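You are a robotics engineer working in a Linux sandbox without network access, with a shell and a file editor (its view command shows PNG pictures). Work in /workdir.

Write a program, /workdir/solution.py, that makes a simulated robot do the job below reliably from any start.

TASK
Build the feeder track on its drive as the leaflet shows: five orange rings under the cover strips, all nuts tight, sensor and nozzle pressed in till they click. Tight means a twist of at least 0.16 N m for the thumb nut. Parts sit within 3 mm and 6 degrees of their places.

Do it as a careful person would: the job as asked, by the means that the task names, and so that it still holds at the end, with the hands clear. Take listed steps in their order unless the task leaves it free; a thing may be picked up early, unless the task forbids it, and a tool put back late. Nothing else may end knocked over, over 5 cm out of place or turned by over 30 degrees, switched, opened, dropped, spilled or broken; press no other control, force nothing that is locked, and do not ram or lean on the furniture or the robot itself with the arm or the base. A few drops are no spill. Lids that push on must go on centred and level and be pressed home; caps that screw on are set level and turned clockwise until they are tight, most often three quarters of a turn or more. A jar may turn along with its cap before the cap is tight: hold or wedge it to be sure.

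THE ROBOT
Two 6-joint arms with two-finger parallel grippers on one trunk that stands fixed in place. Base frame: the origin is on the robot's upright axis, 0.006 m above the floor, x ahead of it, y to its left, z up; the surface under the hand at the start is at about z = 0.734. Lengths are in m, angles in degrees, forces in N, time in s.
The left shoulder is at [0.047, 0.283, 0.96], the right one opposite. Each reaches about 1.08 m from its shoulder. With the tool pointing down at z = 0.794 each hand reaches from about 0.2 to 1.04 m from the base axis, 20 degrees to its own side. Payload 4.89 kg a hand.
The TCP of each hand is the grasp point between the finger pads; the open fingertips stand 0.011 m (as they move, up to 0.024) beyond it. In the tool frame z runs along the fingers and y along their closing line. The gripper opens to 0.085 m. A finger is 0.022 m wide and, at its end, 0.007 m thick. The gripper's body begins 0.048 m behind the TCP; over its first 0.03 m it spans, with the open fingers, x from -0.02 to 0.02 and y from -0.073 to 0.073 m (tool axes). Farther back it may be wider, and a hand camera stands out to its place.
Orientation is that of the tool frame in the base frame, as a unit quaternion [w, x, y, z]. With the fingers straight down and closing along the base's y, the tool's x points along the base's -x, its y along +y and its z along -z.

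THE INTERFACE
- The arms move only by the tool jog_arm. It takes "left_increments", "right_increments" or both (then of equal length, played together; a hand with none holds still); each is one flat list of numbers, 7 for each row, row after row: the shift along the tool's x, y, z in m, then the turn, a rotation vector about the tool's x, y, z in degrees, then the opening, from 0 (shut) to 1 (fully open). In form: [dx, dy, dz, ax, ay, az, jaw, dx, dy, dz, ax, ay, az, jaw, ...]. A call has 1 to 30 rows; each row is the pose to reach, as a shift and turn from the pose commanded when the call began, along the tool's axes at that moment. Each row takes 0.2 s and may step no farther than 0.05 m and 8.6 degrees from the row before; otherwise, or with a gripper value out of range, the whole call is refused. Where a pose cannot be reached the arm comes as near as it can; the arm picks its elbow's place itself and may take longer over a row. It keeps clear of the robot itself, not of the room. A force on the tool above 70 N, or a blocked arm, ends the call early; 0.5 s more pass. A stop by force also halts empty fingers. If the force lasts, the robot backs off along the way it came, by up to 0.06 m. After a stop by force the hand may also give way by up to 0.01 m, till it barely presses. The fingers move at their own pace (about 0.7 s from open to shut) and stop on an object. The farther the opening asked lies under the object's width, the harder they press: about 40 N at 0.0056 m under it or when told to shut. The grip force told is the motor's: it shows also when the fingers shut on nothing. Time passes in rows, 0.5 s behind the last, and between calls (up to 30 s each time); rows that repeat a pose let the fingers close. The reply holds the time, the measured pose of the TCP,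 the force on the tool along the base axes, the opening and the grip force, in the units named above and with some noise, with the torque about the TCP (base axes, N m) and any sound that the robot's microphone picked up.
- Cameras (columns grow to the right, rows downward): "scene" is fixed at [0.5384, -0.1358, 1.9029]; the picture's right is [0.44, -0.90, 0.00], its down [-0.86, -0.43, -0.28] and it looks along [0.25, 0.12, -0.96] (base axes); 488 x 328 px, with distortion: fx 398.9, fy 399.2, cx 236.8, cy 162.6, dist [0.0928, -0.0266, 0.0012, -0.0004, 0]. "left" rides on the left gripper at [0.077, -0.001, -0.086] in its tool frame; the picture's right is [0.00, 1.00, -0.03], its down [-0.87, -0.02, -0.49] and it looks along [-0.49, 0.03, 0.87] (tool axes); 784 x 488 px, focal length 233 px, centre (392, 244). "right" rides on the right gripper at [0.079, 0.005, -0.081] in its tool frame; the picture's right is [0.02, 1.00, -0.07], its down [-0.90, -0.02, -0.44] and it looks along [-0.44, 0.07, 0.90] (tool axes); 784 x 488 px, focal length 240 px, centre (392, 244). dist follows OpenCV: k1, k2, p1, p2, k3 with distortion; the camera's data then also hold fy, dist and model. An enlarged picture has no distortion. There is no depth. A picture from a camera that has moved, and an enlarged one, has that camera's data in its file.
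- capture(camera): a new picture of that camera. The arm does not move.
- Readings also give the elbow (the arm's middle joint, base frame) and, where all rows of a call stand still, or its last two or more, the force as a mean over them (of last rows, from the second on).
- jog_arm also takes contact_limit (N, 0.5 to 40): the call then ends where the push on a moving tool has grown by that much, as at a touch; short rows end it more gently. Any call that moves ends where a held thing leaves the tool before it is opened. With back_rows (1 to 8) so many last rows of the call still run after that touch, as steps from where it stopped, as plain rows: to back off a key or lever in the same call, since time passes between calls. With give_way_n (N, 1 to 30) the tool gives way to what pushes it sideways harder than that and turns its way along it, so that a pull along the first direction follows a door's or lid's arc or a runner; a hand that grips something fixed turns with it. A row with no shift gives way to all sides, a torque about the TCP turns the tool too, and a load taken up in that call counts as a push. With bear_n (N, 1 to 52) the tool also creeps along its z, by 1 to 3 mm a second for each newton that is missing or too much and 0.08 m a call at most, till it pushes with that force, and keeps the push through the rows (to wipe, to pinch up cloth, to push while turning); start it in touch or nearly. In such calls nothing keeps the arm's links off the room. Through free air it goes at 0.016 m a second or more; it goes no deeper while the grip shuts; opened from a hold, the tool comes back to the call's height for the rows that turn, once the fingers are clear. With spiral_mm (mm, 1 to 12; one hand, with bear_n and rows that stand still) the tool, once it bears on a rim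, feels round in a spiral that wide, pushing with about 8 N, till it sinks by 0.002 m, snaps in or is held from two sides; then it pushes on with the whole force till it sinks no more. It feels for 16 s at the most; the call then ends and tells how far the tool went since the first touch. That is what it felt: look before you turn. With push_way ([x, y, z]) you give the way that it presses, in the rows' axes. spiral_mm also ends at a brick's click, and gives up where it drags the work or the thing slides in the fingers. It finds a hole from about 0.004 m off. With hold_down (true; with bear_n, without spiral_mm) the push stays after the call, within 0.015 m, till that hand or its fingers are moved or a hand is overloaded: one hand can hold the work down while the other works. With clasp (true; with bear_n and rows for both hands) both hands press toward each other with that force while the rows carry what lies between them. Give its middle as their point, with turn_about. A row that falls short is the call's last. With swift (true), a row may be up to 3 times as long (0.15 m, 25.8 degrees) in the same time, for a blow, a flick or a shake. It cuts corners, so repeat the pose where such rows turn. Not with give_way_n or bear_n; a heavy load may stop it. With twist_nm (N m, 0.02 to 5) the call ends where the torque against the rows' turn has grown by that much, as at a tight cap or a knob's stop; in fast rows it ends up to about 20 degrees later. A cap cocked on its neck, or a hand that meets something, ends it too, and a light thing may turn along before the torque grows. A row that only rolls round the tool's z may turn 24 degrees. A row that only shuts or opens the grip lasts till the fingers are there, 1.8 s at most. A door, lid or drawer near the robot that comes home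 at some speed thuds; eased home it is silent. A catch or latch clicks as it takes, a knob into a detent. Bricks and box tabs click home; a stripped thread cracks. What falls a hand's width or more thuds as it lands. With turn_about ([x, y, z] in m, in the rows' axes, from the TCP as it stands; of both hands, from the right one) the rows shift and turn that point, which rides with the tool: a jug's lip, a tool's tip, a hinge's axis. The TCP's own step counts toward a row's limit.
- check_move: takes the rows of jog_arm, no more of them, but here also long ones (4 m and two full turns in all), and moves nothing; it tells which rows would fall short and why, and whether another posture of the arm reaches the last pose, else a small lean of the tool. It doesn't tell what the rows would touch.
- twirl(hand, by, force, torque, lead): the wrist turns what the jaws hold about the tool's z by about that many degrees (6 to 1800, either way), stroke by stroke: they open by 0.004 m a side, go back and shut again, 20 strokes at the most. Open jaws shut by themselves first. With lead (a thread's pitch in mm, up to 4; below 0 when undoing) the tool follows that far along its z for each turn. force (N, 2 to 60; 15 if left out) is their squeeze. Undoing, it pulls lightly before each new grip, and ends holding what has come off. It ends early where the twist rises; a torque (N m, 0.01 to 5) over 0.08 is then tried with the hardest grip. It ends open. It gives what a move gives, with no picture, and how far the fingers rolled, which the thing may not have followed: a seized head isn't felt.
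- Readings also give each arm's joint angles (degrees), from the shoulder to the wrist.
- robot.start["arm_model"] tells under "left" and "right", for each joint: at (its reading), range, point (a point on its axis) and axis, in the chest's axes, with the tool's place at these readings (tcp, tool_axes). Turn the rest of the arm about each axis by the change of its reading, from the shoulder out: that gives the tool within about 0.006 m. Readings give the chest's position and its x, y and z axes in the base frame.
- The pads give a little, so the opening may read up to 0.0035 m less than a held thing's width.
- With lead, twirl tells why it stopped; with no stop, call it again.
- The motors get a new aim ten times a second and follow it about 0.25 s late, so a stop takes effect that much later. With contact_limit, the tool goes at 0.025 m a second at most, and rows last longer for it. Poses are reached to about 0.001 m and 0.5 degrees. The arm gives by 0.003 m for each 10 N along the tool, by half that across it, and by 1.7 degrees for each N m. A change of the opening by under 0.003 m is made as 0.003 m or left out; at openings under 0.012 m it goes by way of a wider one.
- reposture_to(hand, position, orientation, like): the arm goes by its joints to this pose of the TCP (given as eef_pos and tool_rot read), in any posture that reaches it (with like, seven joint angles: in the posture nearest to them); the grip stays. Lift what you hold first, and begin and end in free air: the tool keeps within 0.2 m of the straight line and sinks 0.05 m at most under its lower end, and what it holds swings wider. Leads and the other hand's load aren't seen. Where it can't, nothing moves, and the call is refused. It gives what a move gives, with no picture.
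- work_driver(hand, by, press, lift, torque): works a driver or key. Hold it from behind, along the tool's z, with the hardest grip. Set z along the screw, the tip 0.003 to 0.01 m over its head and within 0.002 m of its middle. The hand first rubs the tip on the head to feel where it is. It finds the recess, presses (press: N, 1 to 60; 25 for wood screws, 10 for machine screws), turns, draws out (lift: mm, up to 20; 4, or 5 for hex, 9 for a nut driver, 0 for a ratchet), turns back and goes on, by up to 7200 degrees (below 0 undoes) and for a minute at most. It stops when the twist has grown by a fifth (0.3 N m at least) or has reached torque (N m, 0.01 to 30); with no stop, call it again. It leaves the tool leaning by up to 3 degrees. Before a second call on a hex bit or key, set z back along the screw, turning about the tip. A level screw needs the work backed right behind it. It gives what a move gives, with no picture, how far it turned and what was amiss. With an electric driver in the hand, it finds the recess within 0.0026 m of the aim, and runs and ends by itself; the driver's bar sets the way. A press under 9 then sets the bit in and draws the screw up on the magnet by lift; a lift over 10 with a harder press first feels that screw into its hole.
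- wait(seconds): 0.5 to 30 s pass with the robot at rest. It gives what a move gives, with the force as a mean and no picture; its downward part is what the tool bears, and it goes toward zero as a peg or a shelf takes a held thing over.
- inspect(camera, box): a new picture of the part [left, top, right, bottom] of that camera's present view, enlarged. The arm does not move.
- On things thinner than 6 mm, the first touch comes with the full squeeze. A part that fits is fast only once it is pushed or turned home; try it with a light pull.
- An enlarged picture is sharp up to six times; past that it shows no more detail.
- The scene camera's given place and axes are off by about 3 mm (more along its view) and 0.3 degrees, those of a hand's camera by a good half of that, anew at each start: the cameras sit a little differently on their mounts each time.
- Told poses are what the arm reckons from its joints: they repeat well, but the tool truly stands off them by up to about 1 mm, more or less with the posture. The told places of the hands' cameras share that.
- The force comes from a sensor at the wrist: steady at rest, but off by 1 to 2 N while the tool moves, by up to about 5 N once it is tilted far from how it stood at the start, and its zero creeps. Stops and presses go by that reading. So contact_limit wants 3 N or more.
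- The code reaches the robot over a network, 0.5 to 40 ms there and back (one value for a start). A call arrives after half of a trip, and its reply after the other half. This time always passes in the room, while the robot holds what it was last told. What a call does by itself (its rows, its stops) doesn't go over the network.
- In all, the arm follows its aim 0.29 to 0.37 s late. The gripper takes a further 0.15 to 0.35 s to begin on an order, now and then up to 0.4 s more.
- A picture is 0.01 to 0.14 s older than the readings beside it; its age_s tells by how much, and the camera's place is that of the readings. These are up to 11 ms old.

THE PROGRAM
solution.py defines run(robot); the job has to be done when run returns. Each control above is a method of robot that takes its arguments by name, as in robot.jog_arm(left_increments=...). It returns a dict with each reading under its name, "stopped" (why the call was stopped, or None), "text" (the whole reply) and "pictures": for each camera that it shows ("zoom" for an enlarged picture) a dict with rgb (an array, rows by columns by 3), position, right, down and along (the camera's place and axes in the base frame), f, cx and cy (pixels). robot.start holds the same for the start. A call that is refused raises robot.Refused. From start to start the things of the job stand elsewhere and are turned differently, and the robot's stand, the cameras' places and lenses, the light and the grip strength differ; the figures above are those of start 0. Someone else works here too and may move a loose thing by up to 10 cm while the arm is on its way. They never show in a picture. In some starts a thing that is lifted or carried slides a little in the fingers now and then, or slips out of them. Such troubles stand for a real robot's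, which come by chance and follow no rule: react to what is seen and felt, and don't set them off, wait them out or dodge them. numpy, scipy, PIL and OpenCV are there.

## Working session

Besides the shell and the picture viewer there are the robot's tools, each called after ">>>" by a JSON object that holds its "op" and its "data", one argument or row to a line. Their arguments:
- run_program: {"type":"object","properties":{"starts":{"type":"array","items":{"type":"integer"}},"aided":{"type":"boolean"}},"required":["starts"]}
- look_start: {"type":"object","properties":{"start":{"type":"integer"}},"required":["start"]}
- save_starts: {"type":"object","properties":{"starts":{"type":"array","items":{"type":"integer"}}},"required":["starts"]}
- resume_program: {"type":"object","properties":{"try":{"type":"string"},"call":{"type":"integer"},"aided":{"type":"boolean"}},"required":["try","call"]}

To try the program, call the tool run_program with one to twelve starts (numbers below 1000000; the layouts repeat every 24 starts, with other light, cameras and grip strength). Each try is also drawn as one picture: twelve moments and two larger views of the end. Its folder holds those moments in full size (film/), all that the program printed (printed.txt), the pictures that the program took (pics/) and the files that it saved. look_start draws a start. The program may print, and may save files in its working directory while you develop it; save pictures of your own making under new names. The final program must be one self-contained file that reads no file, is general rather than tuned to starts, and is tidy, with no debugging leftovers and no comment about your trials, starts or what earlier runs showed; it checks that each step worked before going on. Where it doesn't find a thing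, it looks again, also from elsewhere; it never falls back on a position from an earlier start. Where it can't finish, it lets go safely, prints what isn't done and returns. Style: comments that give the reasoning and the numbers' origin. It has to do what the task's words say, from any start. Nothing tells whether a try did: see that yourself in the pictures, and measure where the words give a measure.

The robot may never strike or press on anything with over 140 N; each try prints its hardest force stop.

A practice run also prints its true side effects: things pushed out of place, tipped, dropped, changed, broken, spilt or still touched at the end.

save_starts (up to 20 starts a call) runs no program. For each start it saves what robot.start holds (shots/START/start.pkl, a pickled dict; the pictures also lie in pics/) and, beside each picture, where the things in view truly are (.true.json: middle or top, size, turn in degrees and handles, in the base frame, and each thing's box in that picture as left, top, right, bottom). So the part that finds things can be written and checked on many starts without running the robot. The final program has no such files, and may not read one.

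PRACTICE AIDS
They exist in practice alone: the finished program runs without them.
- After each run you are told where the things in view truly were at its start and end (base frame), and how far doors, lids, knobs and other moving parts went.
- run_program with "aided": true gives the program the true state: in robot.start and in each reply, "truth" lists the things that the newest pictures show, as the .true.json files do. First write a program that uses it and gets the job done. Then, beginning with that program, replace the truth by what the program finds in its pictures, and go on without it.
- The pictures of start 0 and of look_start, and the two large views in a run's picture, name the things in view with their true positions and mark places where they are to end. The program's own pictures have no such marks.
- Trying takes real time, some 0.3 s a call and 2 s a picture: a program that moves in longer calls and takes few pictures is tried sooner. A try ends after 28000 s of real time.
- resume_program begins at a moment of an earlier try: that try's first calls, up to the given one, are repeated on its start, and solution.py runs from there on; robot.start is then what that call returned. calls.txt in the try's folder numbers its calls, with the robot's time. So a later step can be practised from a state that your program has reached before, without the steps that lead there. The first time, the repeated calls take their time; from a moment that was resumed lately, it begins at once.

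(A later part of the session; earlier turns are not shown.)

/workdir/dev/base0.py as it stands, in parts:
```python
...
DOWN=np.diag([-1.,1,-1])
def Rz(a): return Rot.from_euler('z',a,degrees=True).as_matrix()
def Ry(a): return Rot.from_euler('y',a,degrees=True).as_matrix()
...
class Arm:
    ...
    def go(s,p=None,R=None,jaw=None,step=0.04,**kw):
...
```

```bash
cd /workdir; ls -R runs/002_start0; cat runs/002_start0/calls.txt; head -c 6000 runs/002_start0/printed.txt | tail -c 3500
cat > dev/mont.py <<'EOF'
import sys, numpy as np
from PIL import Image
# mont.py out cols scale files...
out,cols,sc=sys.argv[1],int(sys.argv[2]),float(sys.argv[3])
ims=[Image.open(f).convert('RGB') for f in sys.argv[4:]]
ims=[i.resize((int(i.width*sc),int(i.height*sc)),Image.LANCZOS) if sc!=1 else i for i in ims]
w=max(i.width for i in ims);h=max(i.height for i in ims)
rows=(len(ims)+cols-1)//cols
M=Image.new('RGB',(w*cols,h*rows))
from PIL import ImageDraw
import os
for k,i in enumerate(ims):
    M.paste(i,(w*(k%cols),h*(k//cols)))
    ImageDraw.Draw(M).text((w*(k%cols)+2,h*(k//cols)+2),os.path.basename(sys.argv[4+k])[:-4],fill=(255,255,0))
M.save(out)
EOF
python3 dev/mont.py /tmp/a.png 2 1 runs/002_start0/pics/*.png
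```

```text
runs/002_start0:
calls.txt
film
film.png
pics
printed.txt
solution.py

runs/002_start0/film:
00_0s.png
01_0s.png
02_0s.png
03_7s.png
04_7s.png
05_7s.png
06_7s.png
07_7s.png
08_7s.png
09_9s.png
10_9s.png
11_9s.png

runs/002_start0/pics:
000_left.json
000_left.png
000_right.json
000_right.png
000_scene.json
000_scene.png
004_right.json
004_right.png
006_right.json
006_right.png
007_zoom.json
007_zoom.png
008_zoom.json
008_zoom.png
009_zoom.json
009_zoom.png
010_zoom.json
010_zoom.png
011_zoom.json
011_zoom.png
1 1.5 s jog_arm
2 6.5 s jog_arm
3 6.5 s capture
4 9.0 s jog_arm
5 9.0 s capture
6 9.1 s inspect
7 9.1 s inspect
8 9.1 s inspect
9 9.1 s inspect
10 9.1 s inspect
zle', 'centre': [0.628, -0.247, 0.741], 'size': [0.017, 0.014, 0.036], 'yaw': -134.0, 'tilt': 93, 'foot_top_z': [0.733, 0.749]}, {'name': 'thumb nut', 'centre': [0.685, 0.121, 0.741], 'size': [0.02, 0.02, 0.016], 'yaw': -43.0, 'tilt': 0, 'foot_top_z': [0.734, 0.749]}, {'name': 'thumb nut', 'centre': [0.63, -0.17, 0.741], 'size': [0.02, 0.02, 0.016], 'yaw': 157.0, 'tilt': 0, 'foot_top_z': [0.734, 0.749]}]
left goal [0.55 0.35 1.1 ] at [0.5499, 0.35, 1.1002] [-7.7, -1.9, 0.0, 98.1, 96.3, 89.8, -7.6] None []
time: 1.5
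left_eef_pos: [0.5499, 0.35, 1.1002]
left_tool_rot: [0.001, 0.0, 1.0, -0.001]
left_contact_force: [-0.3, -0.1, 0.1]
left_moment: [0.02, -0.04, 0.0]
left_grip_width: 0.0851
left_finger_force: 0.0
left_joint angles: [-7.7, -1.9, 0.0, 98.1, 96.3, 89.8, -7.6]
left_elbow: [0.0472, 0.4111, 1.3852]
right_eef_pos: [0.68, -0.3079, 1.0682]
right_tool_rot: [0.0, 0.0, 1.0, 0.0]
right_contact_force: [0.2, -0.4, 0.3]
right_moment: [0.07, 0.02, -0.02]
right_grip_width: 0.0851
right_finger_force: 0.1
right_joint angles: [-2.1, 17.5, 0.0, 80.6, 98.1, 90.0, -2.0]
right_elbow: [0.1879, -0.418, 1.365]
left joints allow a turn about the tool's z of: [160.0, -180.0]
chest position: [0.0001, 0.0001, 0.9601]
chest axes: [[1.0, 0.0001, 0.0], [-0.0001, 1.0, -0.0001], [0.0, 0.0001, 1.0]]
dict_keys(['stopped', 'text', 'time', 'left_eef_pos', 'left_tool_rot', 'left_contact_force', 'left_moment', 'left_grip_width', 'left_finger_force', 'left_joint angles', 'left_elbow', 'right_eef_pos', 'right_tool_rot', 'right_contact_force', 'right_moment', 'right_grip_width', 'right_finger_force', 'right_joint angles', 'right_elbow', "left joints allow a turn about the tool's z of", 'chest position', 'chest axes', 'truth', 'pictures'])
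right goal [ 0.75 -0.15  1.05] at [0.7502, -0.1501, 1.0499] [11.0, 34.0, 0.0, 59.0, 93.0, 90.2, -158.9] None []
taken
dict_keys(['stopped', 'text', 'taken', 'truth', 'pictures'])
right goal [ 0.8  -0.15  1.  ] at [0.8, -0.1496, 1.0001] [14.3, 39.8, 0.0, 99.4, 208.6, 103.2, -165.0] None []
3.90 times; it has an f, cx and cy of its own
{'position': array([ 0.7515, -0.1691,  1.1006]), 'right': array([-0.1151, -0.9853, -0.1263]), 'down': array([-0.715 ,  0.1704, -0.6779]), 'along': array([ 0.6895,  0.0122, -0.7242]), 'f': 935.3, 'cx': 751.2, 'cy': 952.6, 'age_s': 0.084, 'rgb': (488, 784, 3)}
3.90 times; it has an f, cx and cy of its own
{'position': array([ 0.7514, -0.1691,  1.1006]), 'right': array([-0.1151, -0.9853, -0.1263]), 'down': array([-0.7149,  0.1704, -0.678 ]), 'along': array([ 0.6896,  0.0122, -0.7241]), 'f': 935.3, 'cx': 48.4, 'cy': 952.6, 'age_s': 0.094, 'rgb': (488, 784, 3)}
3.90 times; it has an f, cx and cy of its own
{'position': array([ 0.7514, -0.1691,  1.1006]), 'right': array([-0.1151, -0.9853, -0.1263]), 'down': array([-0.7148,  0.1704, -0.6782]), 'along': array([ 0.6898,  0.0122, -0.7239]), 'f': 935.3, 'cx': 751.2, 'cy': 562.2, 'age_s': 0.081, 'rgb': (488, 784, 3)}
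3.90 times; it has an f, cx and cy of its own
{'position': array([ 0.7514, -0.1691,  1.1006]), 'right': array([-0.1151, -0.9853, -0.1263]), 'down': array([-0.7147,  0.1704, -0.6783]), 'along': array([ 0.6899,  0.0122, -0.7238]), 'f': 935.3, 'cx': 48.4, 'cy': 562.2, 'age_s': 0.091, 'rgb': (488, 784, 3)}
{'position': array([ 0.5384, -0.1358,  1.9029]), 'right': array([ 0.4433, -0.8964,  0.    ]), 'down': array([-0.8603, -0.4254, -0.281 ]), 'along': array([ 0.2518,  0.1245, -0.9597]), 'f': 914.4, 'cx': 112.6, 'cy': 367.3, 'age_s': 0.096, 'rgb': (327, 488, 3)}
```

View /tmp/a.png

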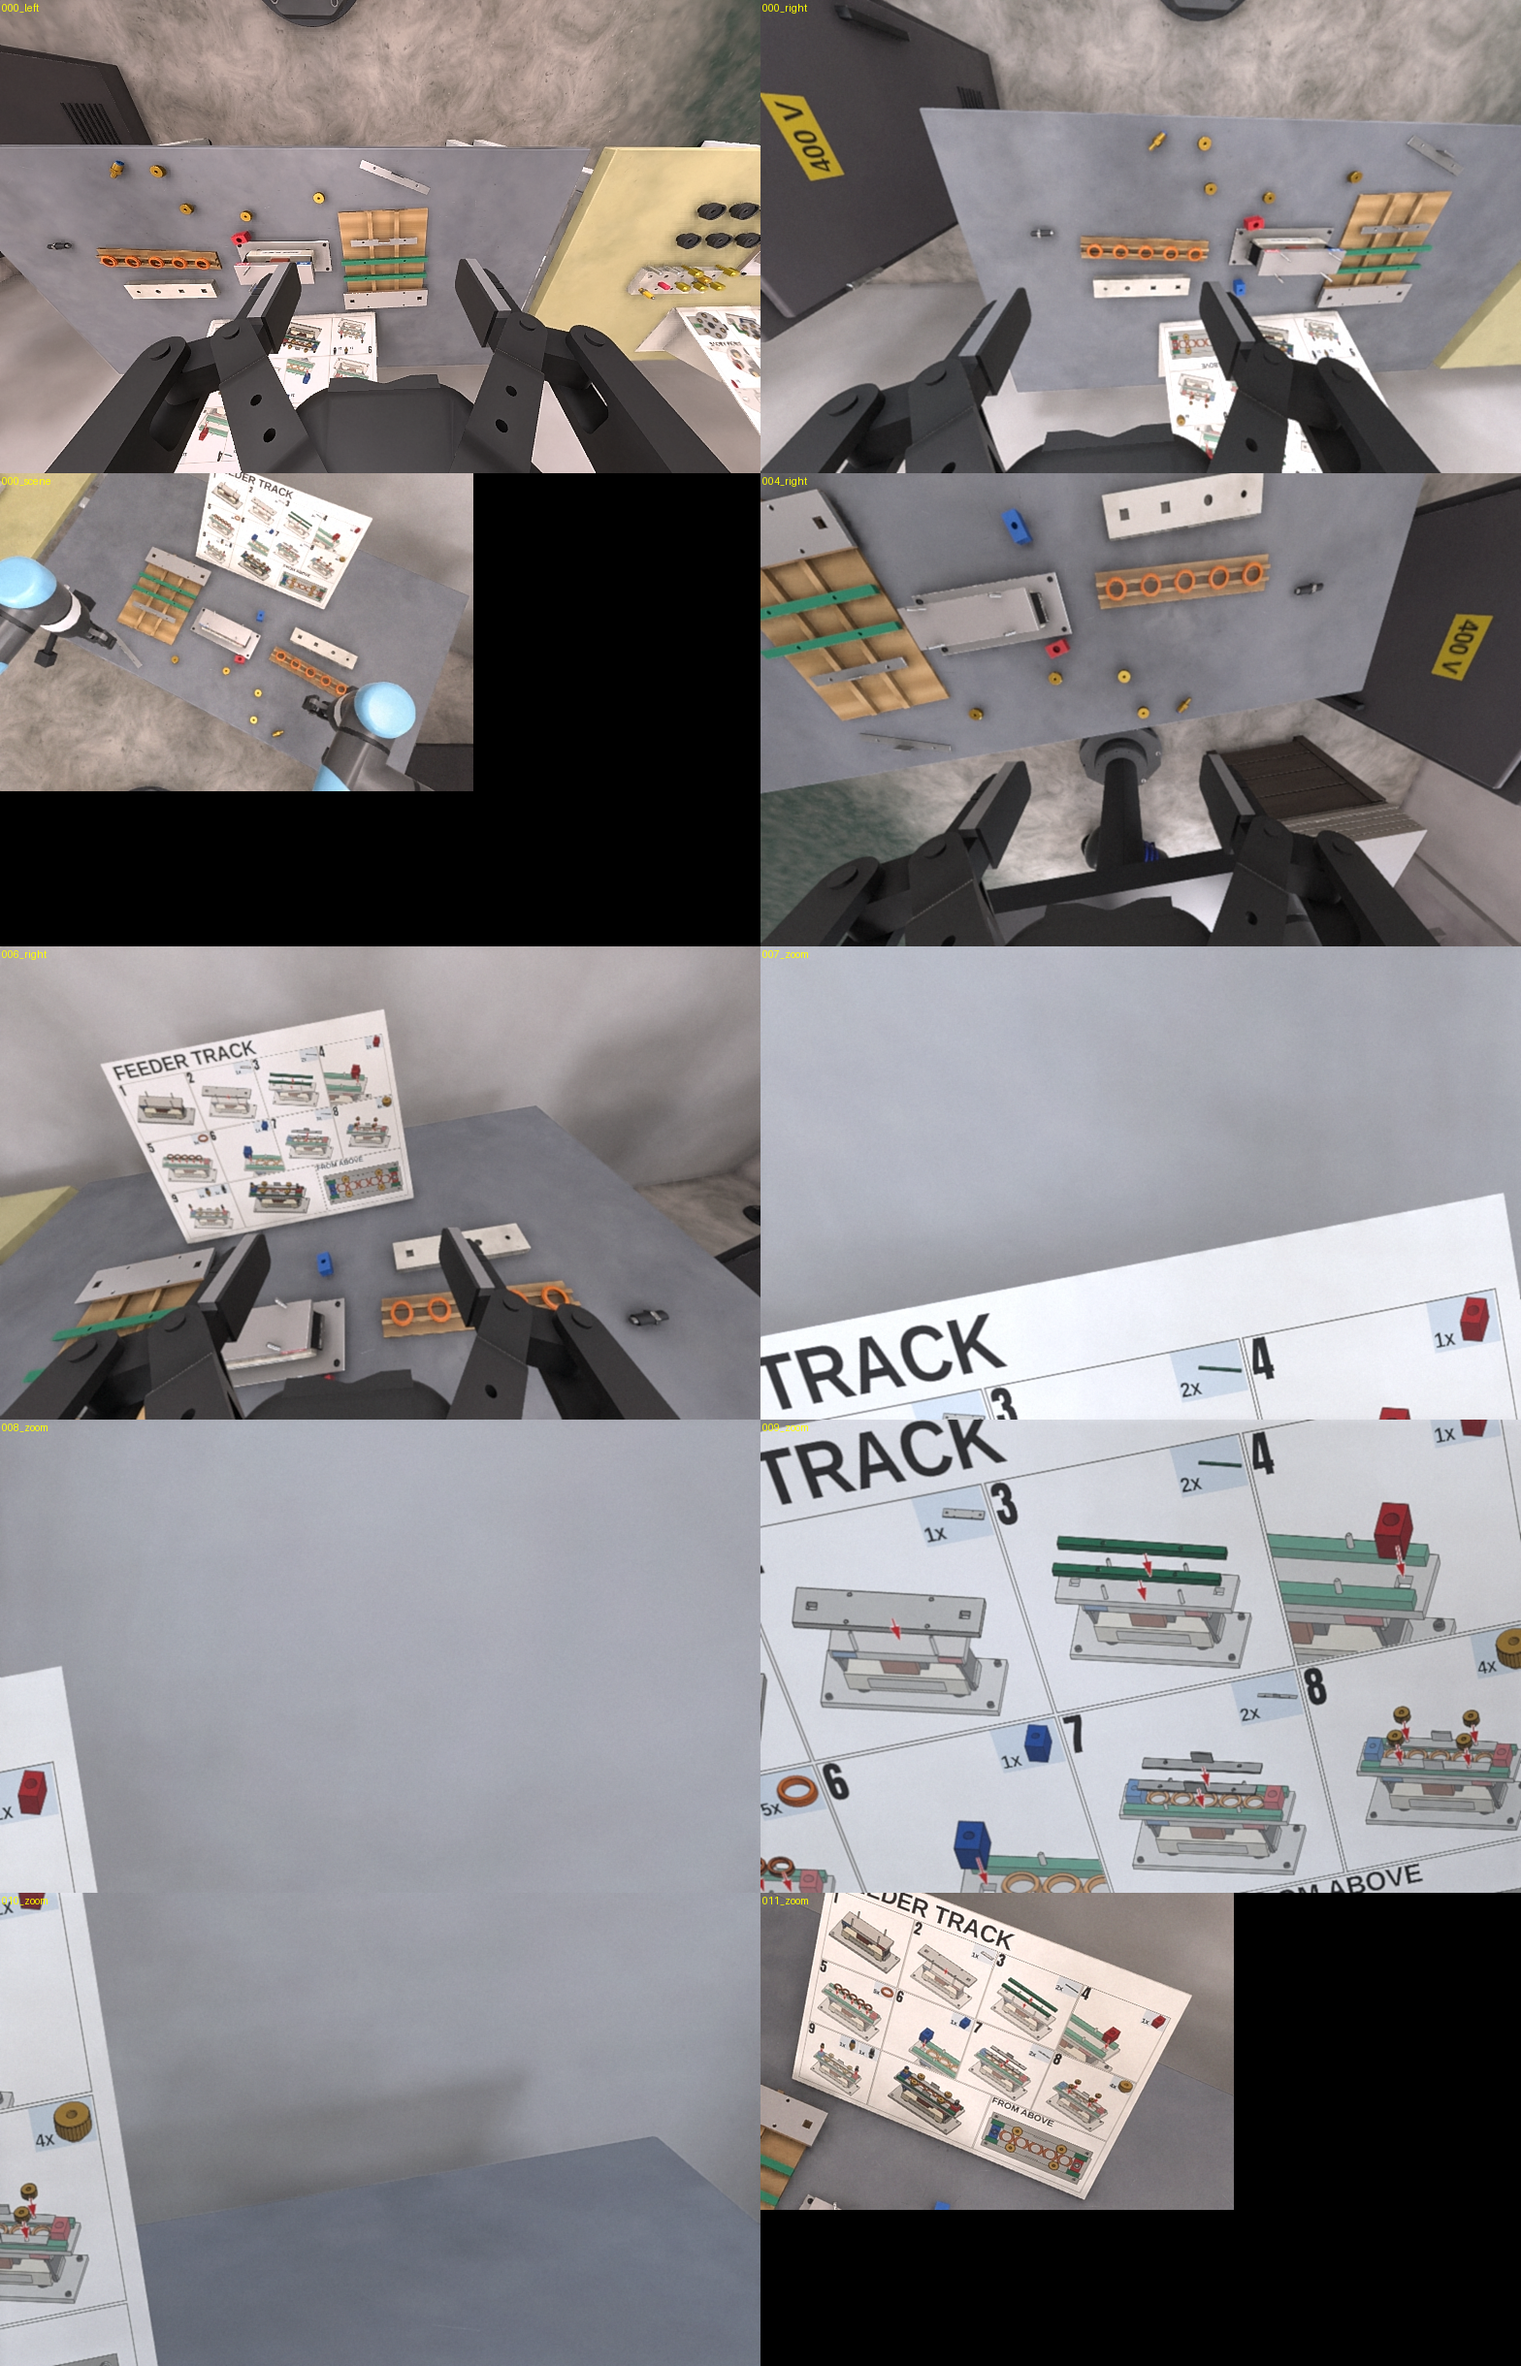

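```bash
cd /workdir; cat >> dev/base0.py <<'EOF'
def proj(pic,P):
    d=np.array(P)-pic['position']
    return np.array([pic['cx']+pic['f']*(d@pic['right'])/(d@pic['along']),pic['cy']+pic['f']*(d@pic['down'])/(d@pic['along'])]),d@pic['along']
def zbox(c,z):
    w,h=784/z,488/z
    l=min(max(c[0]-w/2,0),784-w); t=min(max(c[1]-h/2,0),488-h)
    return [int(l),int(t),int(l+w),int(t+h)]
def zoom(robot,cam,pic,P,z):
    c,_=proj(pic,P); return robot.inspect(camera=cam,box=zbox(c,z))['pictures']['zoom']
EOF
cat dev/base0.py > solution.py; cat >> solution.py <<'EOF'
def run(robot):
    L=Arm(robot,'left'); R=Arm(robot,'right')
    r=L.go([0.55,0.45,1.1])
    R.go([0.75,-0.15,1.05],Rz(170)@DOWN)
    R.go([0.80,-0.15,1.0],Ry(-70)@Rz(170)@DOWN)
    for c,z in (((215,275),6),((290,255),6),((372,243),6),((175,170),6)):
        robot.inspect(camera='right',box=zbox(c,z))
    R.go([0.75,-0.15,1.05],Rz(170)@DOWN)
    R.go([0.68,-0.25,0.9],DOWN)
    def shot(p,RR,*T):
        R.go(p,RR); pic=robot.capture(camera='right')['pictures']['right']
        for P,z in T: zoom(robot,'right',pic,P,z)
    shot([0.68,-0.25,0.82],DOWN,([0.628,-0.247,0.741],6),([0.63,-0.17,0.741],6))
    shot([0.84,-0.458,0.82],DOWN,([0.79,-0.458,0.741],6),([0.825,-0.362,0.752],6))
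    R.go([0.65,-0.1,0.85])
    shot([0.68,-0.03,0.80],Ry(-30)@Rz(0)@DOWN,([0.771,-0.056,0.747],6))
    R.go([0.68,-0.03,0.9],Rz(170)@DOWN)
    shot([0.70,0.0,0.84],Ry(-50)@Rz(170)@DOWN,([0.771,-0.056,0.747],6),([0.84,0.03,0.8],2.5))
EOF
```

```text
(no output)
```

>>> {"op": "run_program", "data": {
  "starts": [0],
  "aided": true
}}

```text
start 0: the program ran to its end; ended at 32 s after 26 calls; force stops 0; side effects: none; picture: runs/003_start0/film.png
truly, at the start (base frame, m): track bed middle [0.96, 0.258, 0.752], turned -88.0 degrees; guide rail middle [0.886, 0.256, 0.753], turned -88.0 degrees; cover strip middle [0.789, 0.252, 0.757], turned -88.0 degrees; guide rail middle [0.838, 0.254, 0.753], turned -88.0 degrees; cover strip middle [0.649, 0.276, 0.742], turned -113.0 degrees; stop block middle [0.771, -0.056, 0.747], turned 13.0 degrees; air block middle [0.925, -0.053, 0.747], turned 100.0 degrees; trial ring middle [0.837, -0.163, 0.752], turned -94.0 degrees; trial ring middle [0.834, -0.212, 0.752], turned -94.0 degrees; trial ring middle [0.831, -0.262, 0.752], turned -94.0 degrees; trial ring middle [0.828, -0.312, 0.752], turned -94.0 degrees; trial ring middle [0.825, -0.362, 0.752], turned -94.0 degrees; queue sensor middle [0.79, -0.458, 0.741], turned -179.0 degrees; blast nozzle middle [0.628, -0.247, 0.741], turned -134.0 degrees; thumb nut middle [0.685, 0.121, 0.741], turned -43.0 degrees; thumb nut middle [0.63, -0.17, 0.741], turned 157.0 degrees
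truly, at the end (base frame, m): track bed middle [0.96, 0.258, 0.752], turned -88.0 degrees; guide rail middle [0.886, 0.256, 0.753], turned -88.0 degrees; cover strip middle [0.789, 0.252, 0.757], turned -88.0 degrees; guide rail middle [0.838, 0.254, 0.753], turned -88.0 degrees; cover strip middle [0.649, 0.276, 0.742], turned -113.0 degrees; stop block middle [0.771, -0.056, 0.747], turned 13.0 degrees; air block middle [0.925, -0.053, 0.747], turned 100.0 degrees; trial ring middle [0.837, -0.163, 0.752], turned -94.0 degrees; trial ring middle [0.834, -0.212, 0.752], turned -94.0 degrees; trial ring middle [0.831, -0.262, 0.752], turned -94.0 degrees; trial ring middle [0.828, -0.312, 0.752], turned -94.0 degrees; trial ring middle [0.825, -0.362, 0.752], turned -94.0 degrees; queue sensor middle [0.79, -0.458, 0.741], turned -179.0 degrees; blast nozzle middle [0.628, -0.247, 0.741], turned -134.0 degrees; thumb nut middle [0.685, 0.121, 0.741], turned -43.0 degrees; thumb nut middle [0.63, -0.17, 0.741], turned 157.0 degrees
left goal [0.55 0.45 1.1 ] at [0.5496, 0.4498, 1.1001] [-19.4, -2.5, 0.0, 98.7, 96.3, 89.8, -19.4] None []
right goal [ 0.75 -0.15  1.05] at [0.7497, -0.1499, 1.05] [11.0, 33.9, 0.0, 59.1, 93.0, 90.2, -158.9] None []
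right goal [ 0.8  -0.15  1.  ] at [0.7998, -0.1502, 1.0001] [14.3, 39.8, 0.0, 99.5, 208.5, 103.4, -165.2] None []
right goal [ 0.75 -0.15  1.05] at [0.7496, -0.1493, 1.0504] [11.0, 33.8, 0.0, 59.3, 93.3, 90.1, -158.8] None []
right goal [ 0.68 -0.25  0.9 ] at [0.6799, -0.2501, 0.9001] [3.3, 26.6, 0.0, 93.8, 120.4, 89.9, 3.3] None []
right goal [ 0.68 -0.25  0.82] at [0.6803, -0.2498, 0.8199] [3.3, 32.9, 0.0, 97.7, 130.6, 89.9, 3.4] None []
right goal [ 0.84  -0.458  0.82 ] at [0.8398, -0.4583, 0.8196] [-12.8, 48.8, 0.0, 68.1, 116.9, 89.8, -12.7] None []
right goal [ 0.65 -0.1   0.85] at [0.65, -0.1002, 0.85] [16.9, 33.5, 0.0, 91.1, 124.7, 90.0, 17.1] None []
right goal [ 0.68 -0.03  0.8 ] at [0.6805, -0.0297, 0.7999] [25.8, 42.8, 0.0, 99.0, 169.1, 102.5, 22.8] None []
right goal [ 0.68 -0.03  0.9 ] at [0.68, -0.0298, 0.9] [21.7, 37.7, 0.0, 75.4, 113.0, 90.1, -148.3] None []
right goal [0.7  0.   0.84] at [0.7005, -0.0001, 0.8402] [30.2, 47.5, 0.0, 98.2, 191.6, 112.6, -149.6] None []
```

```bash
cd /workdir; ls runs/003_start0/pics/*zoom.png; python3 dev/mont.py /tmp/a.png 2 1 $(ls runs/003_start0/pics/*zoom.png | head -4);  python3 dev/mont.py /tmp/b.png 2 1 $(ls runs/003_start0/pics/*zoom.png | tail -n +5)
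```

```text
runs/003_start0/pics/005_zoom.png
runs/003_start0/pics/006_zoom.png
runs/003_start0/pics/007_zoom.png
runs/003_start0/pics/008_zoom.png
runs/003_start0/pics/014_zoom.png
runs/003_start0/pics/015_zoom.png
runs/003_start0/pics/018_zoom.png
runs/003_start0/pics/019_zoom.png
runs/003_start0/pics/024_zoom.png
runs/003_start0/pics/029_zoom.png
runs/003_start0/pics/030_zoom.png
```

View /tmp/a.png

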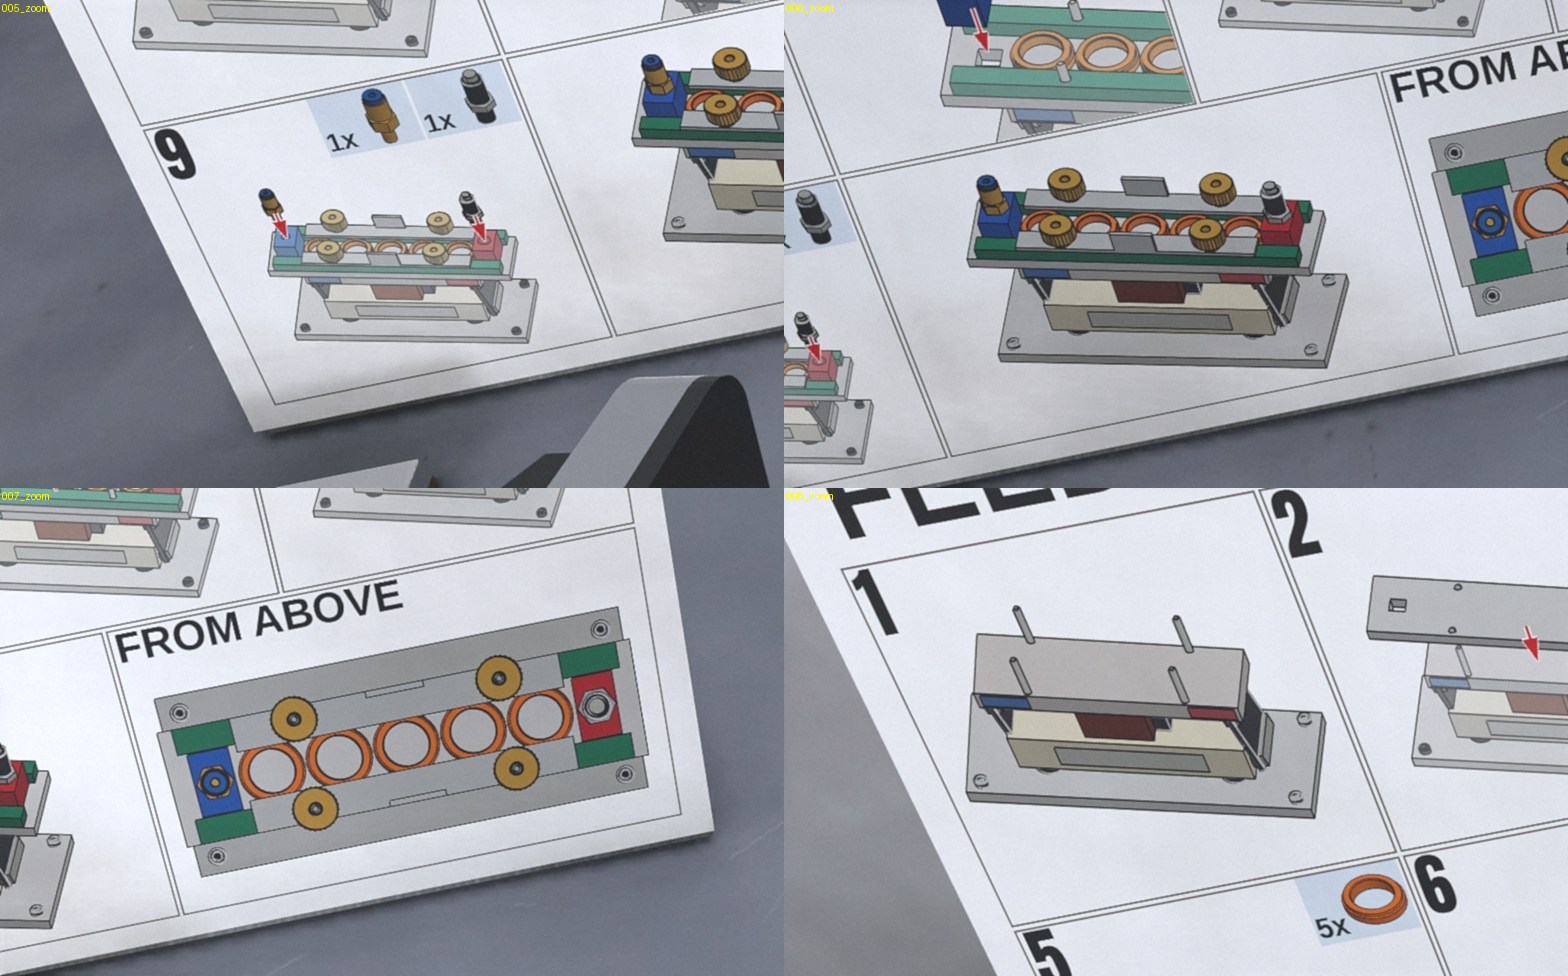

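View /tmp/b.png

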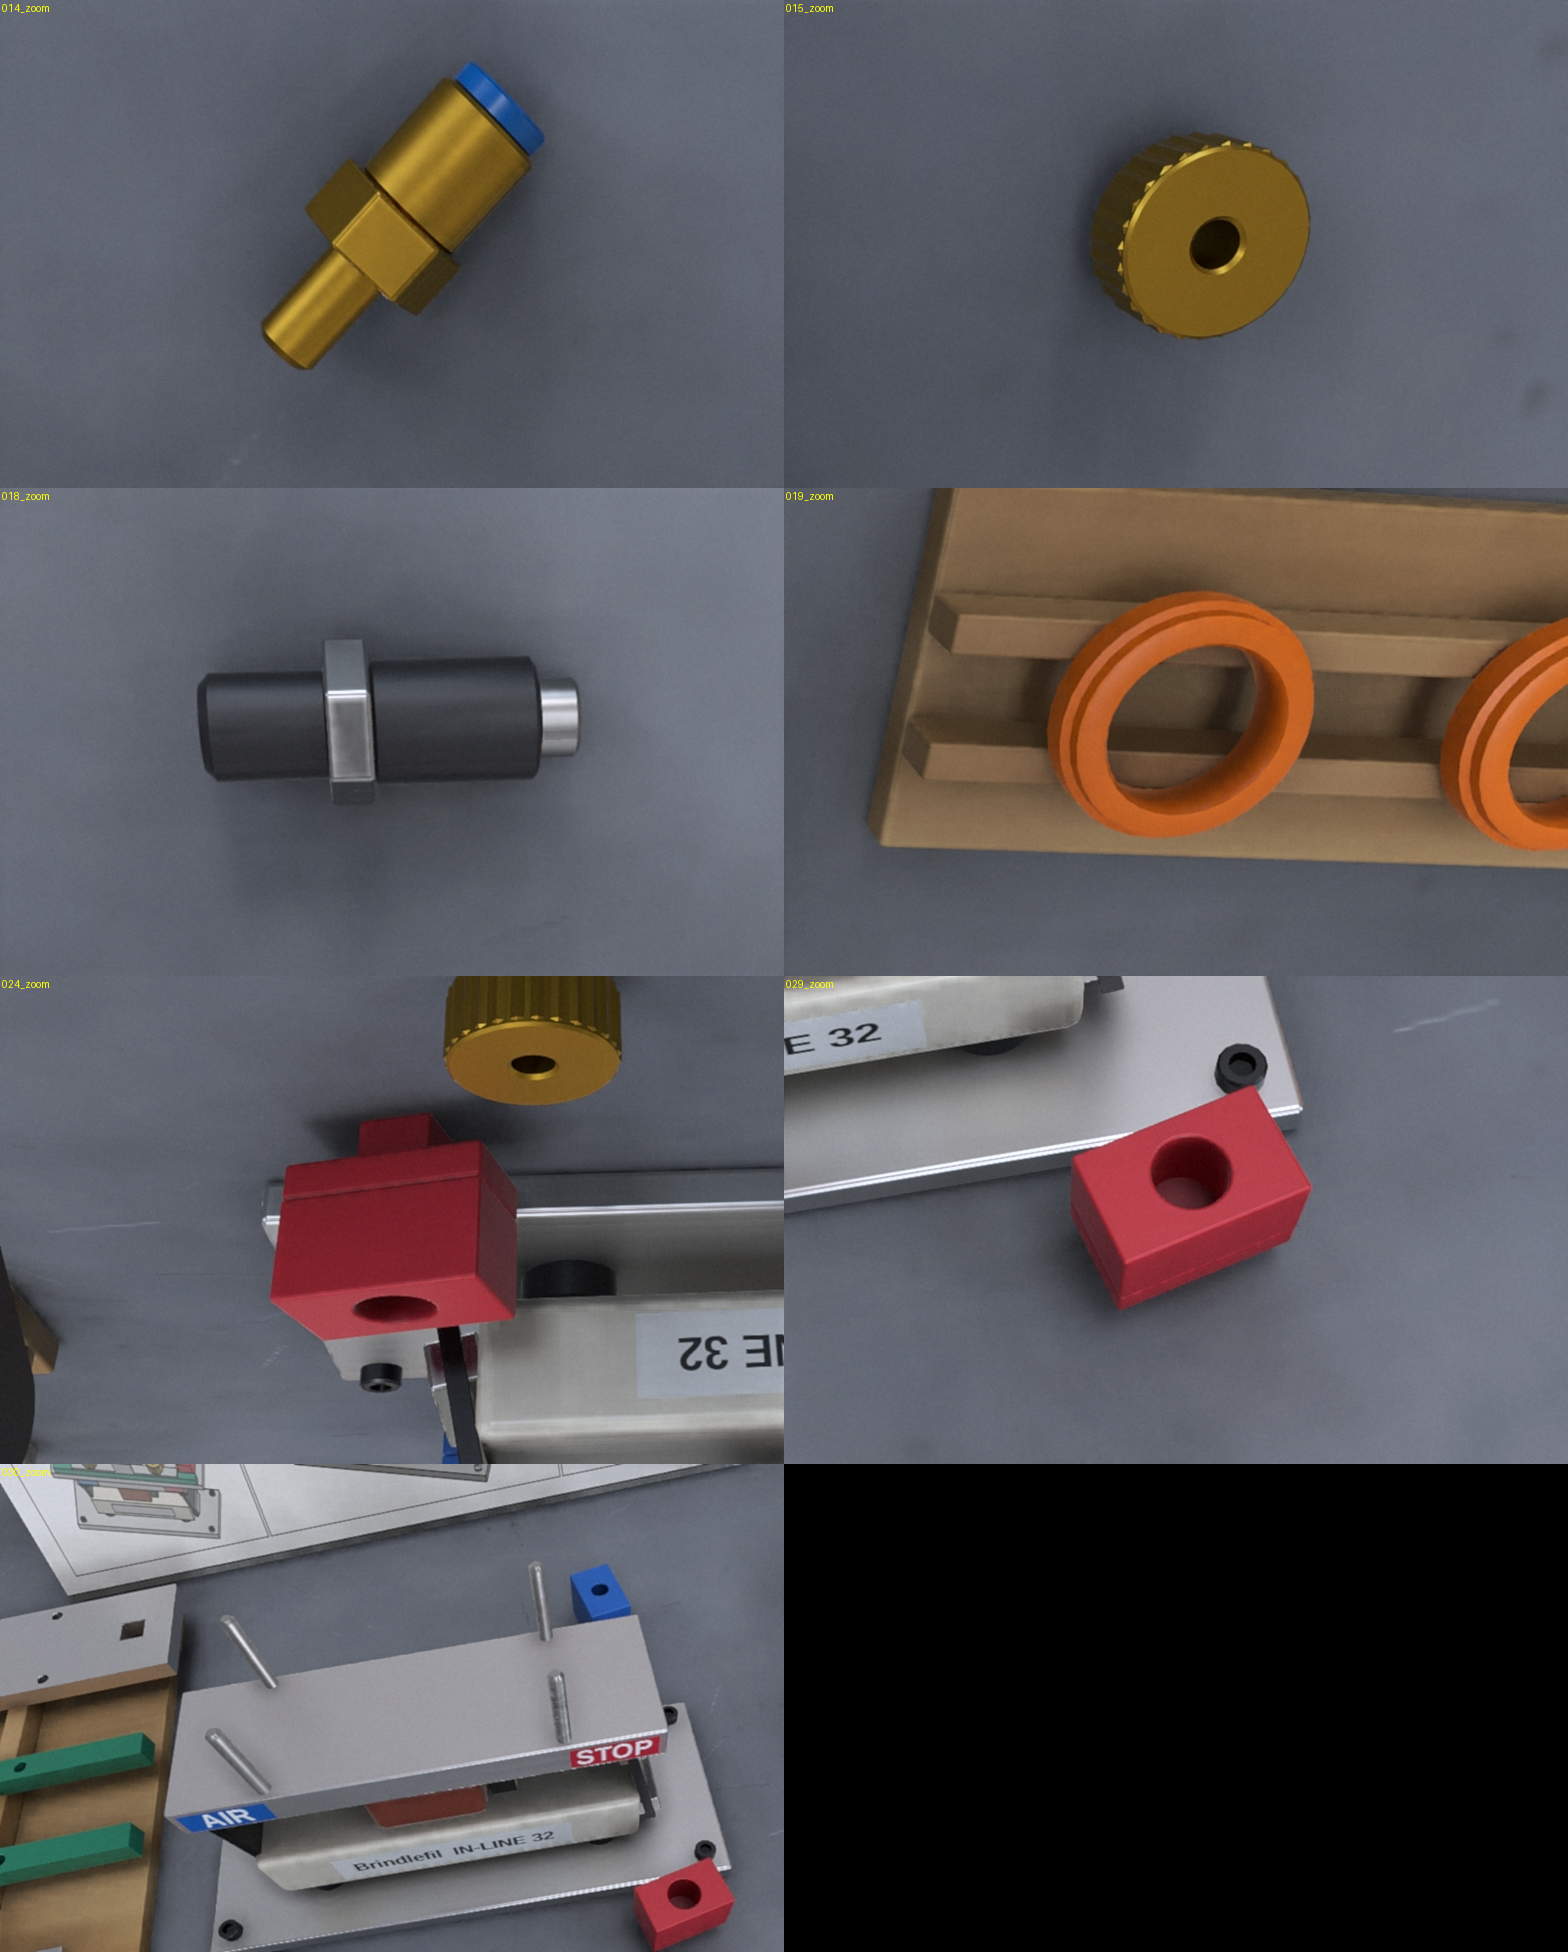

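>>> {"op": "save_starts", "data": {
  "starts": [24,25,26,27,28,29,30,31,32,33,34,35,48,49,50,51,52,53,54,55]
}}

```text
shots/24: start.pkl, pics/000_scene.true.json, pics/000_right.true.json, pics/000_left.true.json
shots/25: start.pkl, pics/000_scene.true.json, pics/000_right.true.json, pics/000_left.true.json
shots/26: start.pkl, pics/000_scene.true.json, pics/000_right.true.json, pics/000_left.true.json
shots/27: start.pkl, pics/000_scene.true.json, pics/000_right.true.json, pics/000_left.true.json
shots/28: start.pkl, pics/000_scene.true.json, pics/000_right.true.json, pics/000_left.true.json
shots/29: start.pkl, pics/000_scene.true.json, pics/000_right.true.json, pics/000_left.true.json
shots/30: start.pkl, pics/000_scene.true.json, pics/000_right.true.json, pics/000_left.true.json
shots/31: start.pkl, pics/000_scene.true.json, pics/000_right.true.json, pics/000_left.true.json
shots/32: start.pkl, pics/000_scene.true.json, pics/000_right.true.json, pics/000_left.true.json
shots/33: start.pkl, pics/000_scene.true.json, pics/000_right.true.json, pics/000_left.true.json
shots/34: start.pkl, pics/000_scene.true.json, pics/000_right.true.json, pics/000_left.true.json
shots/35: start.pkl, pics/000_scene.true.json, pics/000_right.true.json, pics/000_left.true.json
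shots/48: start.pkl, pics/000_scene.true.json, pics/000_right.true.json, pics/000_left.true.json
shots/49: start.pkl, pics/000_scene.true.json, pics/000_right.true.json, pics/000_left.true.json
shots/50: start.pkl, pics/000_scene.true.json, pics/000_right.true.json, pics/000_left.true.json
shots/51: start.pkl, pics/000_scene.true.json, pics/000_right.true.json, pics/000_left.true.json
shots/52: start.pkl, pics/000_scene.true.json, pics/000_right.true.json, pics/000_left.true.json
shots/53: start.pkl, pics/000_scene.true.json, pics/000_right.true.json, pics/000_left.true.json
shots/54: start.pkl, pics/000_scene.true.json, pics/000_right.true.json, pics/000_left.true.json
shots/55: start.pkl, pics/000_scene.true.json, pics/000_right.true.json, pics/000_left.true.json
```

```bash
cd /workdir; python3 -c "
import json,glob,pickle
import numpy as np
from PIL import Image
from scipy.spatial.transform import Rotation as Rot
def things(s):
    seen={}
    for c in ['scene','left','right']:
        for t in json.load(open(f'shots/{s}/pics/000_{c}.true.json'))['things']:
            seen[(t['name'],tuple(t['centre']))]=t
    return [seen[k] for k in sorted(seen)]
for s in [0,24,48,1,25,7,8,9,10,11]:
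    T=things(s)
    print(s,' | '.join('%s %s y%d t%d'%(t['name'].split()[1],t['centre'],t['yaw'],t['tilt']) for t in T if 'ring' not in t['name']),[t['size'] for t in T if 'bed' in t['name']])
for s in list(range(12))+[24,25,26,48]:
    d=pickle.load(open(f'shots/{s}/start.pkl','rb'))
    o=''
    for c in ['left','right']:
        p=d['pictures'][c]; q=d[c+'_tool_rot']; R=Rot.from_quat([*q[1:],q[0]]).as_matrix()
        o+='%s %s f%.0f %s  '%(np.round(R.T@(p['position']-d[c+'_eef_pos']),3),np.round(R.T@p['along'],2),p['f'],p['rgb'].shape[:2])+str(p.get('dist',''))
    print(s,o,d['pictures']['scene']['rgb'].shape,d['chest position'])
"
```

```text
0 block [0.925, -0.053, 0.747] y100 t0 | nozzle [0.628, -0.247, 0.741] y-134 t93 | strip [0.649, 0.276, 0.742] y-113 t0 | strip [0.789, 0.252, 0.757] y-88 t0 | rail [0.838, 0.254, 0.753] y-88 t0 | rail [0.886, 0.256, 0.753] y-88 t0 | sensor [0.79, -0.458, 0.741] y-179 t94 | block [0.771, -0.056, 0.747] y13 t0 | nut [0.63, -0.17, 0.741] y157 t0 | nut [0.685, 0.121, 0.741] y-43 t0 | bed [0.96, 0.258, 0.752] y-88 t0 [[0.213, 0.055, 0.007]]
24 block [0.925, -0.053, 0.747] y100 t0 | nozzle [0.628, -0.247, 0.741] y-134 t93 | strip [0.649, 0.276, 0.742] y-113 t0 | strip [0.789, 0.252, 0.757] y-88 t0 | rail [0.838, 0.254, 0.753] y-88 t0 | rail [0.886, 0.256, 0.753] y-88 t0 | sensor [0.79, -0.458, 0.741] y-179 t94 | block [0.771, -0.056, 0.747] y13 t0 | nut [0.63, -0.17, 0.741] y157 t0 | nut [0.685, 0.121, 0.741] y-43 t0 | bed [0.96, 0.258, 0.752] y-88 t0 [[0.213, 0.055, 0.007]]
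48 block [0.925, -0.053, 0.747] y100 t0 | nozzle [0.628, -0.247, 0.741] y-134 t93 | strip [0.649, 0.276, 0.742] y-113 t0 | strip [0.789, 0.253, 0.757] y-88 t0 | rail [0.838, 0.254, 0.753] y-88 t0 | rail [0.886, 0.256, 0.753] y-88 t0 | sensor [0.79, -0.457, 0.741] y-179 t94 | block [0.771, -0.056, 0.747] y13 t0 | nut [0.63, -0.169, 0.741] y157 t0 | nut [0.685, 0.121, 0.741] y-43 t0 | bed [0.96, 0.258, 0.752] y-88 t0 [[0.213, 0.055, 0.007]]
1 block [0.821, -0.383, 0.749] y35 t0 | nozzle [0.67, -0.211, 0.742] y96 t93 | strip [0.6, 0.273, 0.745] y-120 t8 | strip [0.68, 0.066, 0.743] y-163 t0 | rail [0.744, 0.223, 0.754] y-77 t0 | rail [0.815, 0.231, 0.754] y-103 t0 | sensor [0.946, -0.061, 0.742] y-48 t94 | block [0.709, -0.266, 0.749] y140 t0 | nut [0.916, -0.153, 0.742] y-147 t0 | nut [0.966, -0.335, 0.742] y32 t0 | bed [0.888, 0.224, 0.753] y-106 t0 [[0.223, 0.057, 0.008]]
25 block [0.821, -0.383, 0.749] y35 t0 | nozzle [0.67, -0.211, 0.742] y96 t93 | strip [0.6, 0.273, 0.745] y-120 t8 | strip [0.68, 0.066, 0.743] y-163 t0 | rail [0.744, 0.223, 0.754] y-77 t0 | rail [0.815, 0.231, 0.754] y-103 t0 | sensor [0.946, -0.061, 0.742] y-48 t94 | block [0.709, -0.266, 0.749] y140 t0 | nut [0.916, -0.153, 0.742] y-147 t0 | nut [0.966, -0.335, 0.742] y32 t0 | bed [0.888, 0.224, 0.753] y-106 t0 [[0.223, 0.057, 0.008]]
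7 block [0.764, -0.12, 0.754] y-33 t0 | nozzle [0.656, -0.175, 0.747] y98 t93 | strip [0.75, 0.358, 0.757] y112 t7 | strip [0.761, 0.026, 0.748] y77 t0 | rail [0.812, 0.279, 0.758] y73 t0 | rail [0.88, 0.262, 0.758] y83 t0 | sensor [0.961, -0.047, 0.747] y60 t94 | block [0.845, -0.555, 0.754] y96 t0 | nut [0.722, -0.417, 0.748] y49 t0 | nut [0.779, -0.344, 0.748] y-26 t0 | bed [0.961, 0.266, 0.757] y99 t0 [[0.216, 0.055, 0.008]]
8 block [0.902, -0.033, 0.749] y76 t0 | nozzle [0.907, 0.311, 0.742] y-24 t93 | strip [0.532, 0.551, 0.743] y-82 t0 | strip [0.714, 0.388, 0.736] y18 t133 | rail [0.699, 0.588, 0.752] y111 t0 | rail [0.758, 0.585, 0.752] y111 t0 | sensor [0.921, 0.193, 0.742] y120 t94 | block [0.963, -0.168, 0.749] y35 t0 | nut [0.63, 0.225, 0.742] y-5 t0 | nut [0.761, -0.11, 0.742] y154 t0 | bed [0.83, 0.608, 0.752] y102 t0 [[0.225, 0.058, 0.008]]
9 block [0.629, -0.2, 0.751] y18 t0 | nozzle [0.71, -0.382, 0.744] y-65 t93 | strip [0.718, 0.071, 0.745] y5 t0 | strip [0.743, 0.264, 0.759] y-108 t0 | rail [0.784, 0.241, 0.754] y-98 t0 | rail [0.832, 0.234, 0.754] y71 t0 | sensor [0.678, -0.169, 0.744] y-175 t94 | block [0.746, -0.468, 0.751] y138 t0 | nut [0.961, 0.003, 0.744] y158 t0 | nut [0.968, -0.11, 0.744] y38 t0 | bed [0.902, 0.236, 0.754] y66 t0 [[0.242, 0.062, 0.008]]
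10 block [1.02, 0.166, 0.752] y-88 t0 | nozzle [0.718, -0.327, 0.744] y-42 t93 | strip [0.663, 0.242, 0.749] y75 t2 | strip [0.737, 0.257, 0.75] y-86 t3 | rail [0.808, 0.407, 0.754] y88 t0 | rail [0.872, 0.388, 0.754] y88 t0 | sensor [0.712, -0.204, 0.745] y146 t94 | block [0.743, 0.128, 0.752] y-34 t0 | nut [0.665, 0.043, 0.745] y-99 t0 | nut [0.805, 0.028, 0.745] y21 t0 | bed [0.93, 0.378, 0.754] y-91 t0 [[0.247, 0.063, 0.009]]
11 block [0.62, -0.378, 0.756] y-47 t0 | nozzle [1.015, -0.399, 0.749] y90 t93 | strip [0.675, 0.263, 0.75] y71 t0 | strip [0.82, 0.18, 0.764] y133 t0 | rail [0.903, 0.214, 0.759] y93 t0 | rail [0.939, 0.2, 0.759] y99 t0 | sensor [0.737, -0.258, 0.749] y-123 t94 | block [0.766, -0.011, 0.756] y41 t0 | nut [0.632, -0.318, 0.749] y8 t0 | nut [0.68, -0.474, 0.749] y-41 t0 | bed [1.01, 0.229, 0.759] y100 t0 [[0.227, 0.058, 0.008]]
0 [ 0.078 -0.001 -0.085] [-0.49  0.03  0.87] f233 (488, 784)  [ 0.08   0.005 -0.08 ] [-0.44  0.07  0.9 ] f240 (488, 784)   (328, 488, 3) [0.0001, 0.0, 0.9601]
1 [ 0.075  0.006 -0.082] [-0.38 -0.01  0.92] f239 (488, 784)  [ 0.079  0.003 -0.086] [-0.37 -0.04  0.93] f244 (488, 784)   (328, 488, 3) [-0.0001, -0.0, 0.9601]
2 [ 0.075  0.005 -0.08 ] [-0.36  0.06  0.93] f242 (488, 784)  [ 0.083  0.003 -0.087] [-0.4  -0.07  0.91] f243 (488, 784)   (328, 488, 3) [-0.0001, 0.0, 0.9601]
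3 [ 0.077 -0.005 -0.084] [-0.46  0.03  0.89] f270 (488, 784)  [ 0.081 -0.002 -0.086] [-0.35  0.04  0.94] f264 (488, 784)   (328, 488, 3) [-0.0, 0.0001, 0.9599]
4 [ 0.079 -0.006 -0.087] [-0.38 -0.    0.92] f246 (488, 784)  [ 0.085  0.001 -0.087] [-0.42  0.03  0.91] f238 (488, 784)   (328, 488, 3) [0.0, 0.0001, 0.9599]
5 [ 0.082 -0.004 -0.086] [-0.36  0.04  0.93] f274 (488, 784)  [ 0.076  0.002 -0.084] [-0.4   0.05  0.92] f243 (488, 784)   (328, 488, 3) [0.0, -0.0001, 0.9601]
6 [ 0.084 -0.004 -0.084] [-0.35 -0.06  0.93] f256 (488, 784)  [ 0.077  0.004 -0.081] [-0.35  0.04  0.94] f274 (488, 784)   (328, 488, 3) [0.0001, 0.0001, 0.9599]
7 [ 0.083  0.005 -0.083] [-0.41 -0.07  0.91] f271 (488, 784)  [ 0.076  0.    -0.086] [-0.46  0.06  0.88] f272 (488, 784)   (328, 488, 3) [-0.0001, 0.0, 0.9599]
8 [ 0.081  0.    -0.082] [-0.48 -0.04  0.87] f234 (488, 784)  [ 0.082 -0.002 -0.082] [-0.47  0.06  0.88] f235 (488, 784)   (328, 488, 3) [-0.0001, -0.0001, 0.9599]
9 [ 0.08   0.006 -0.086] [-0.36 -0.04  0.93] f242 (488, 784)  [ 0.077 -0.003 -0.084] [-0.4  -0.03  0.92] f225 (488, 784)   (328, 488, 3) [0.0001, -0.0, 0.96]
10 [ 0.084  0.005 -0.083] [-0.4   0.01  0.92] f278 (488, 784)  [ 0.081 -0.002 -0.087] [-0.5   0.01  0.86] f251 (488, 784)   (328, 488, 3) [-0.0002, 0.0, 0.96]
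11 [ 0.075  0.001 -0.082] [-0.42 -0.04  0.91] f260 (488, 784)  [ 0.079  0.003 -0.085] [-0.5  -0.06  0.87] f225 (488, 784)   (328, 488, 3) [0.0, -0.0, 0.96]
24 [ 0.079  0.005 -0.083] [-0.44 -0.04  0.9 ] f260 (488, 784)  [ 0.079 -0.001 -0.084] [-0.43 -0.07  0.9 ] f250 (488, 784)   (328, 488, 3) [0.0, -0.0, 0.9599]
25 [ 0.074  0.    -0.082] [-0.4  -0.06  0.91] f227 (488, 784)  [ 0.08   0.005 -0.086] [-0.46 -0.07  0.88] f240 (488, 784)   (328, 488, 3) [-0.0002, 0.0001, 0.96]
26 [ 0.081 -0.003 -0.084] [-0.35  0.04  0.93] f222 (488, 784)  [ 0.084 -0.006 -0.086] [-0.42 -0.03  0.91] f242 (488, 784)   (328, 488, 3) [-0.0, 0.0002, 0.9599]
48 [ 0.077  0.    -0.083] [-0.44  0.03  0.9 ] f275 (488, 784)  [ 0.081  0.001 -0.081] [-0.39  0.05  0.92] f237 (488, 784)   (328, 488, 3) [-0.0, 0.0002, 0.9602]
```

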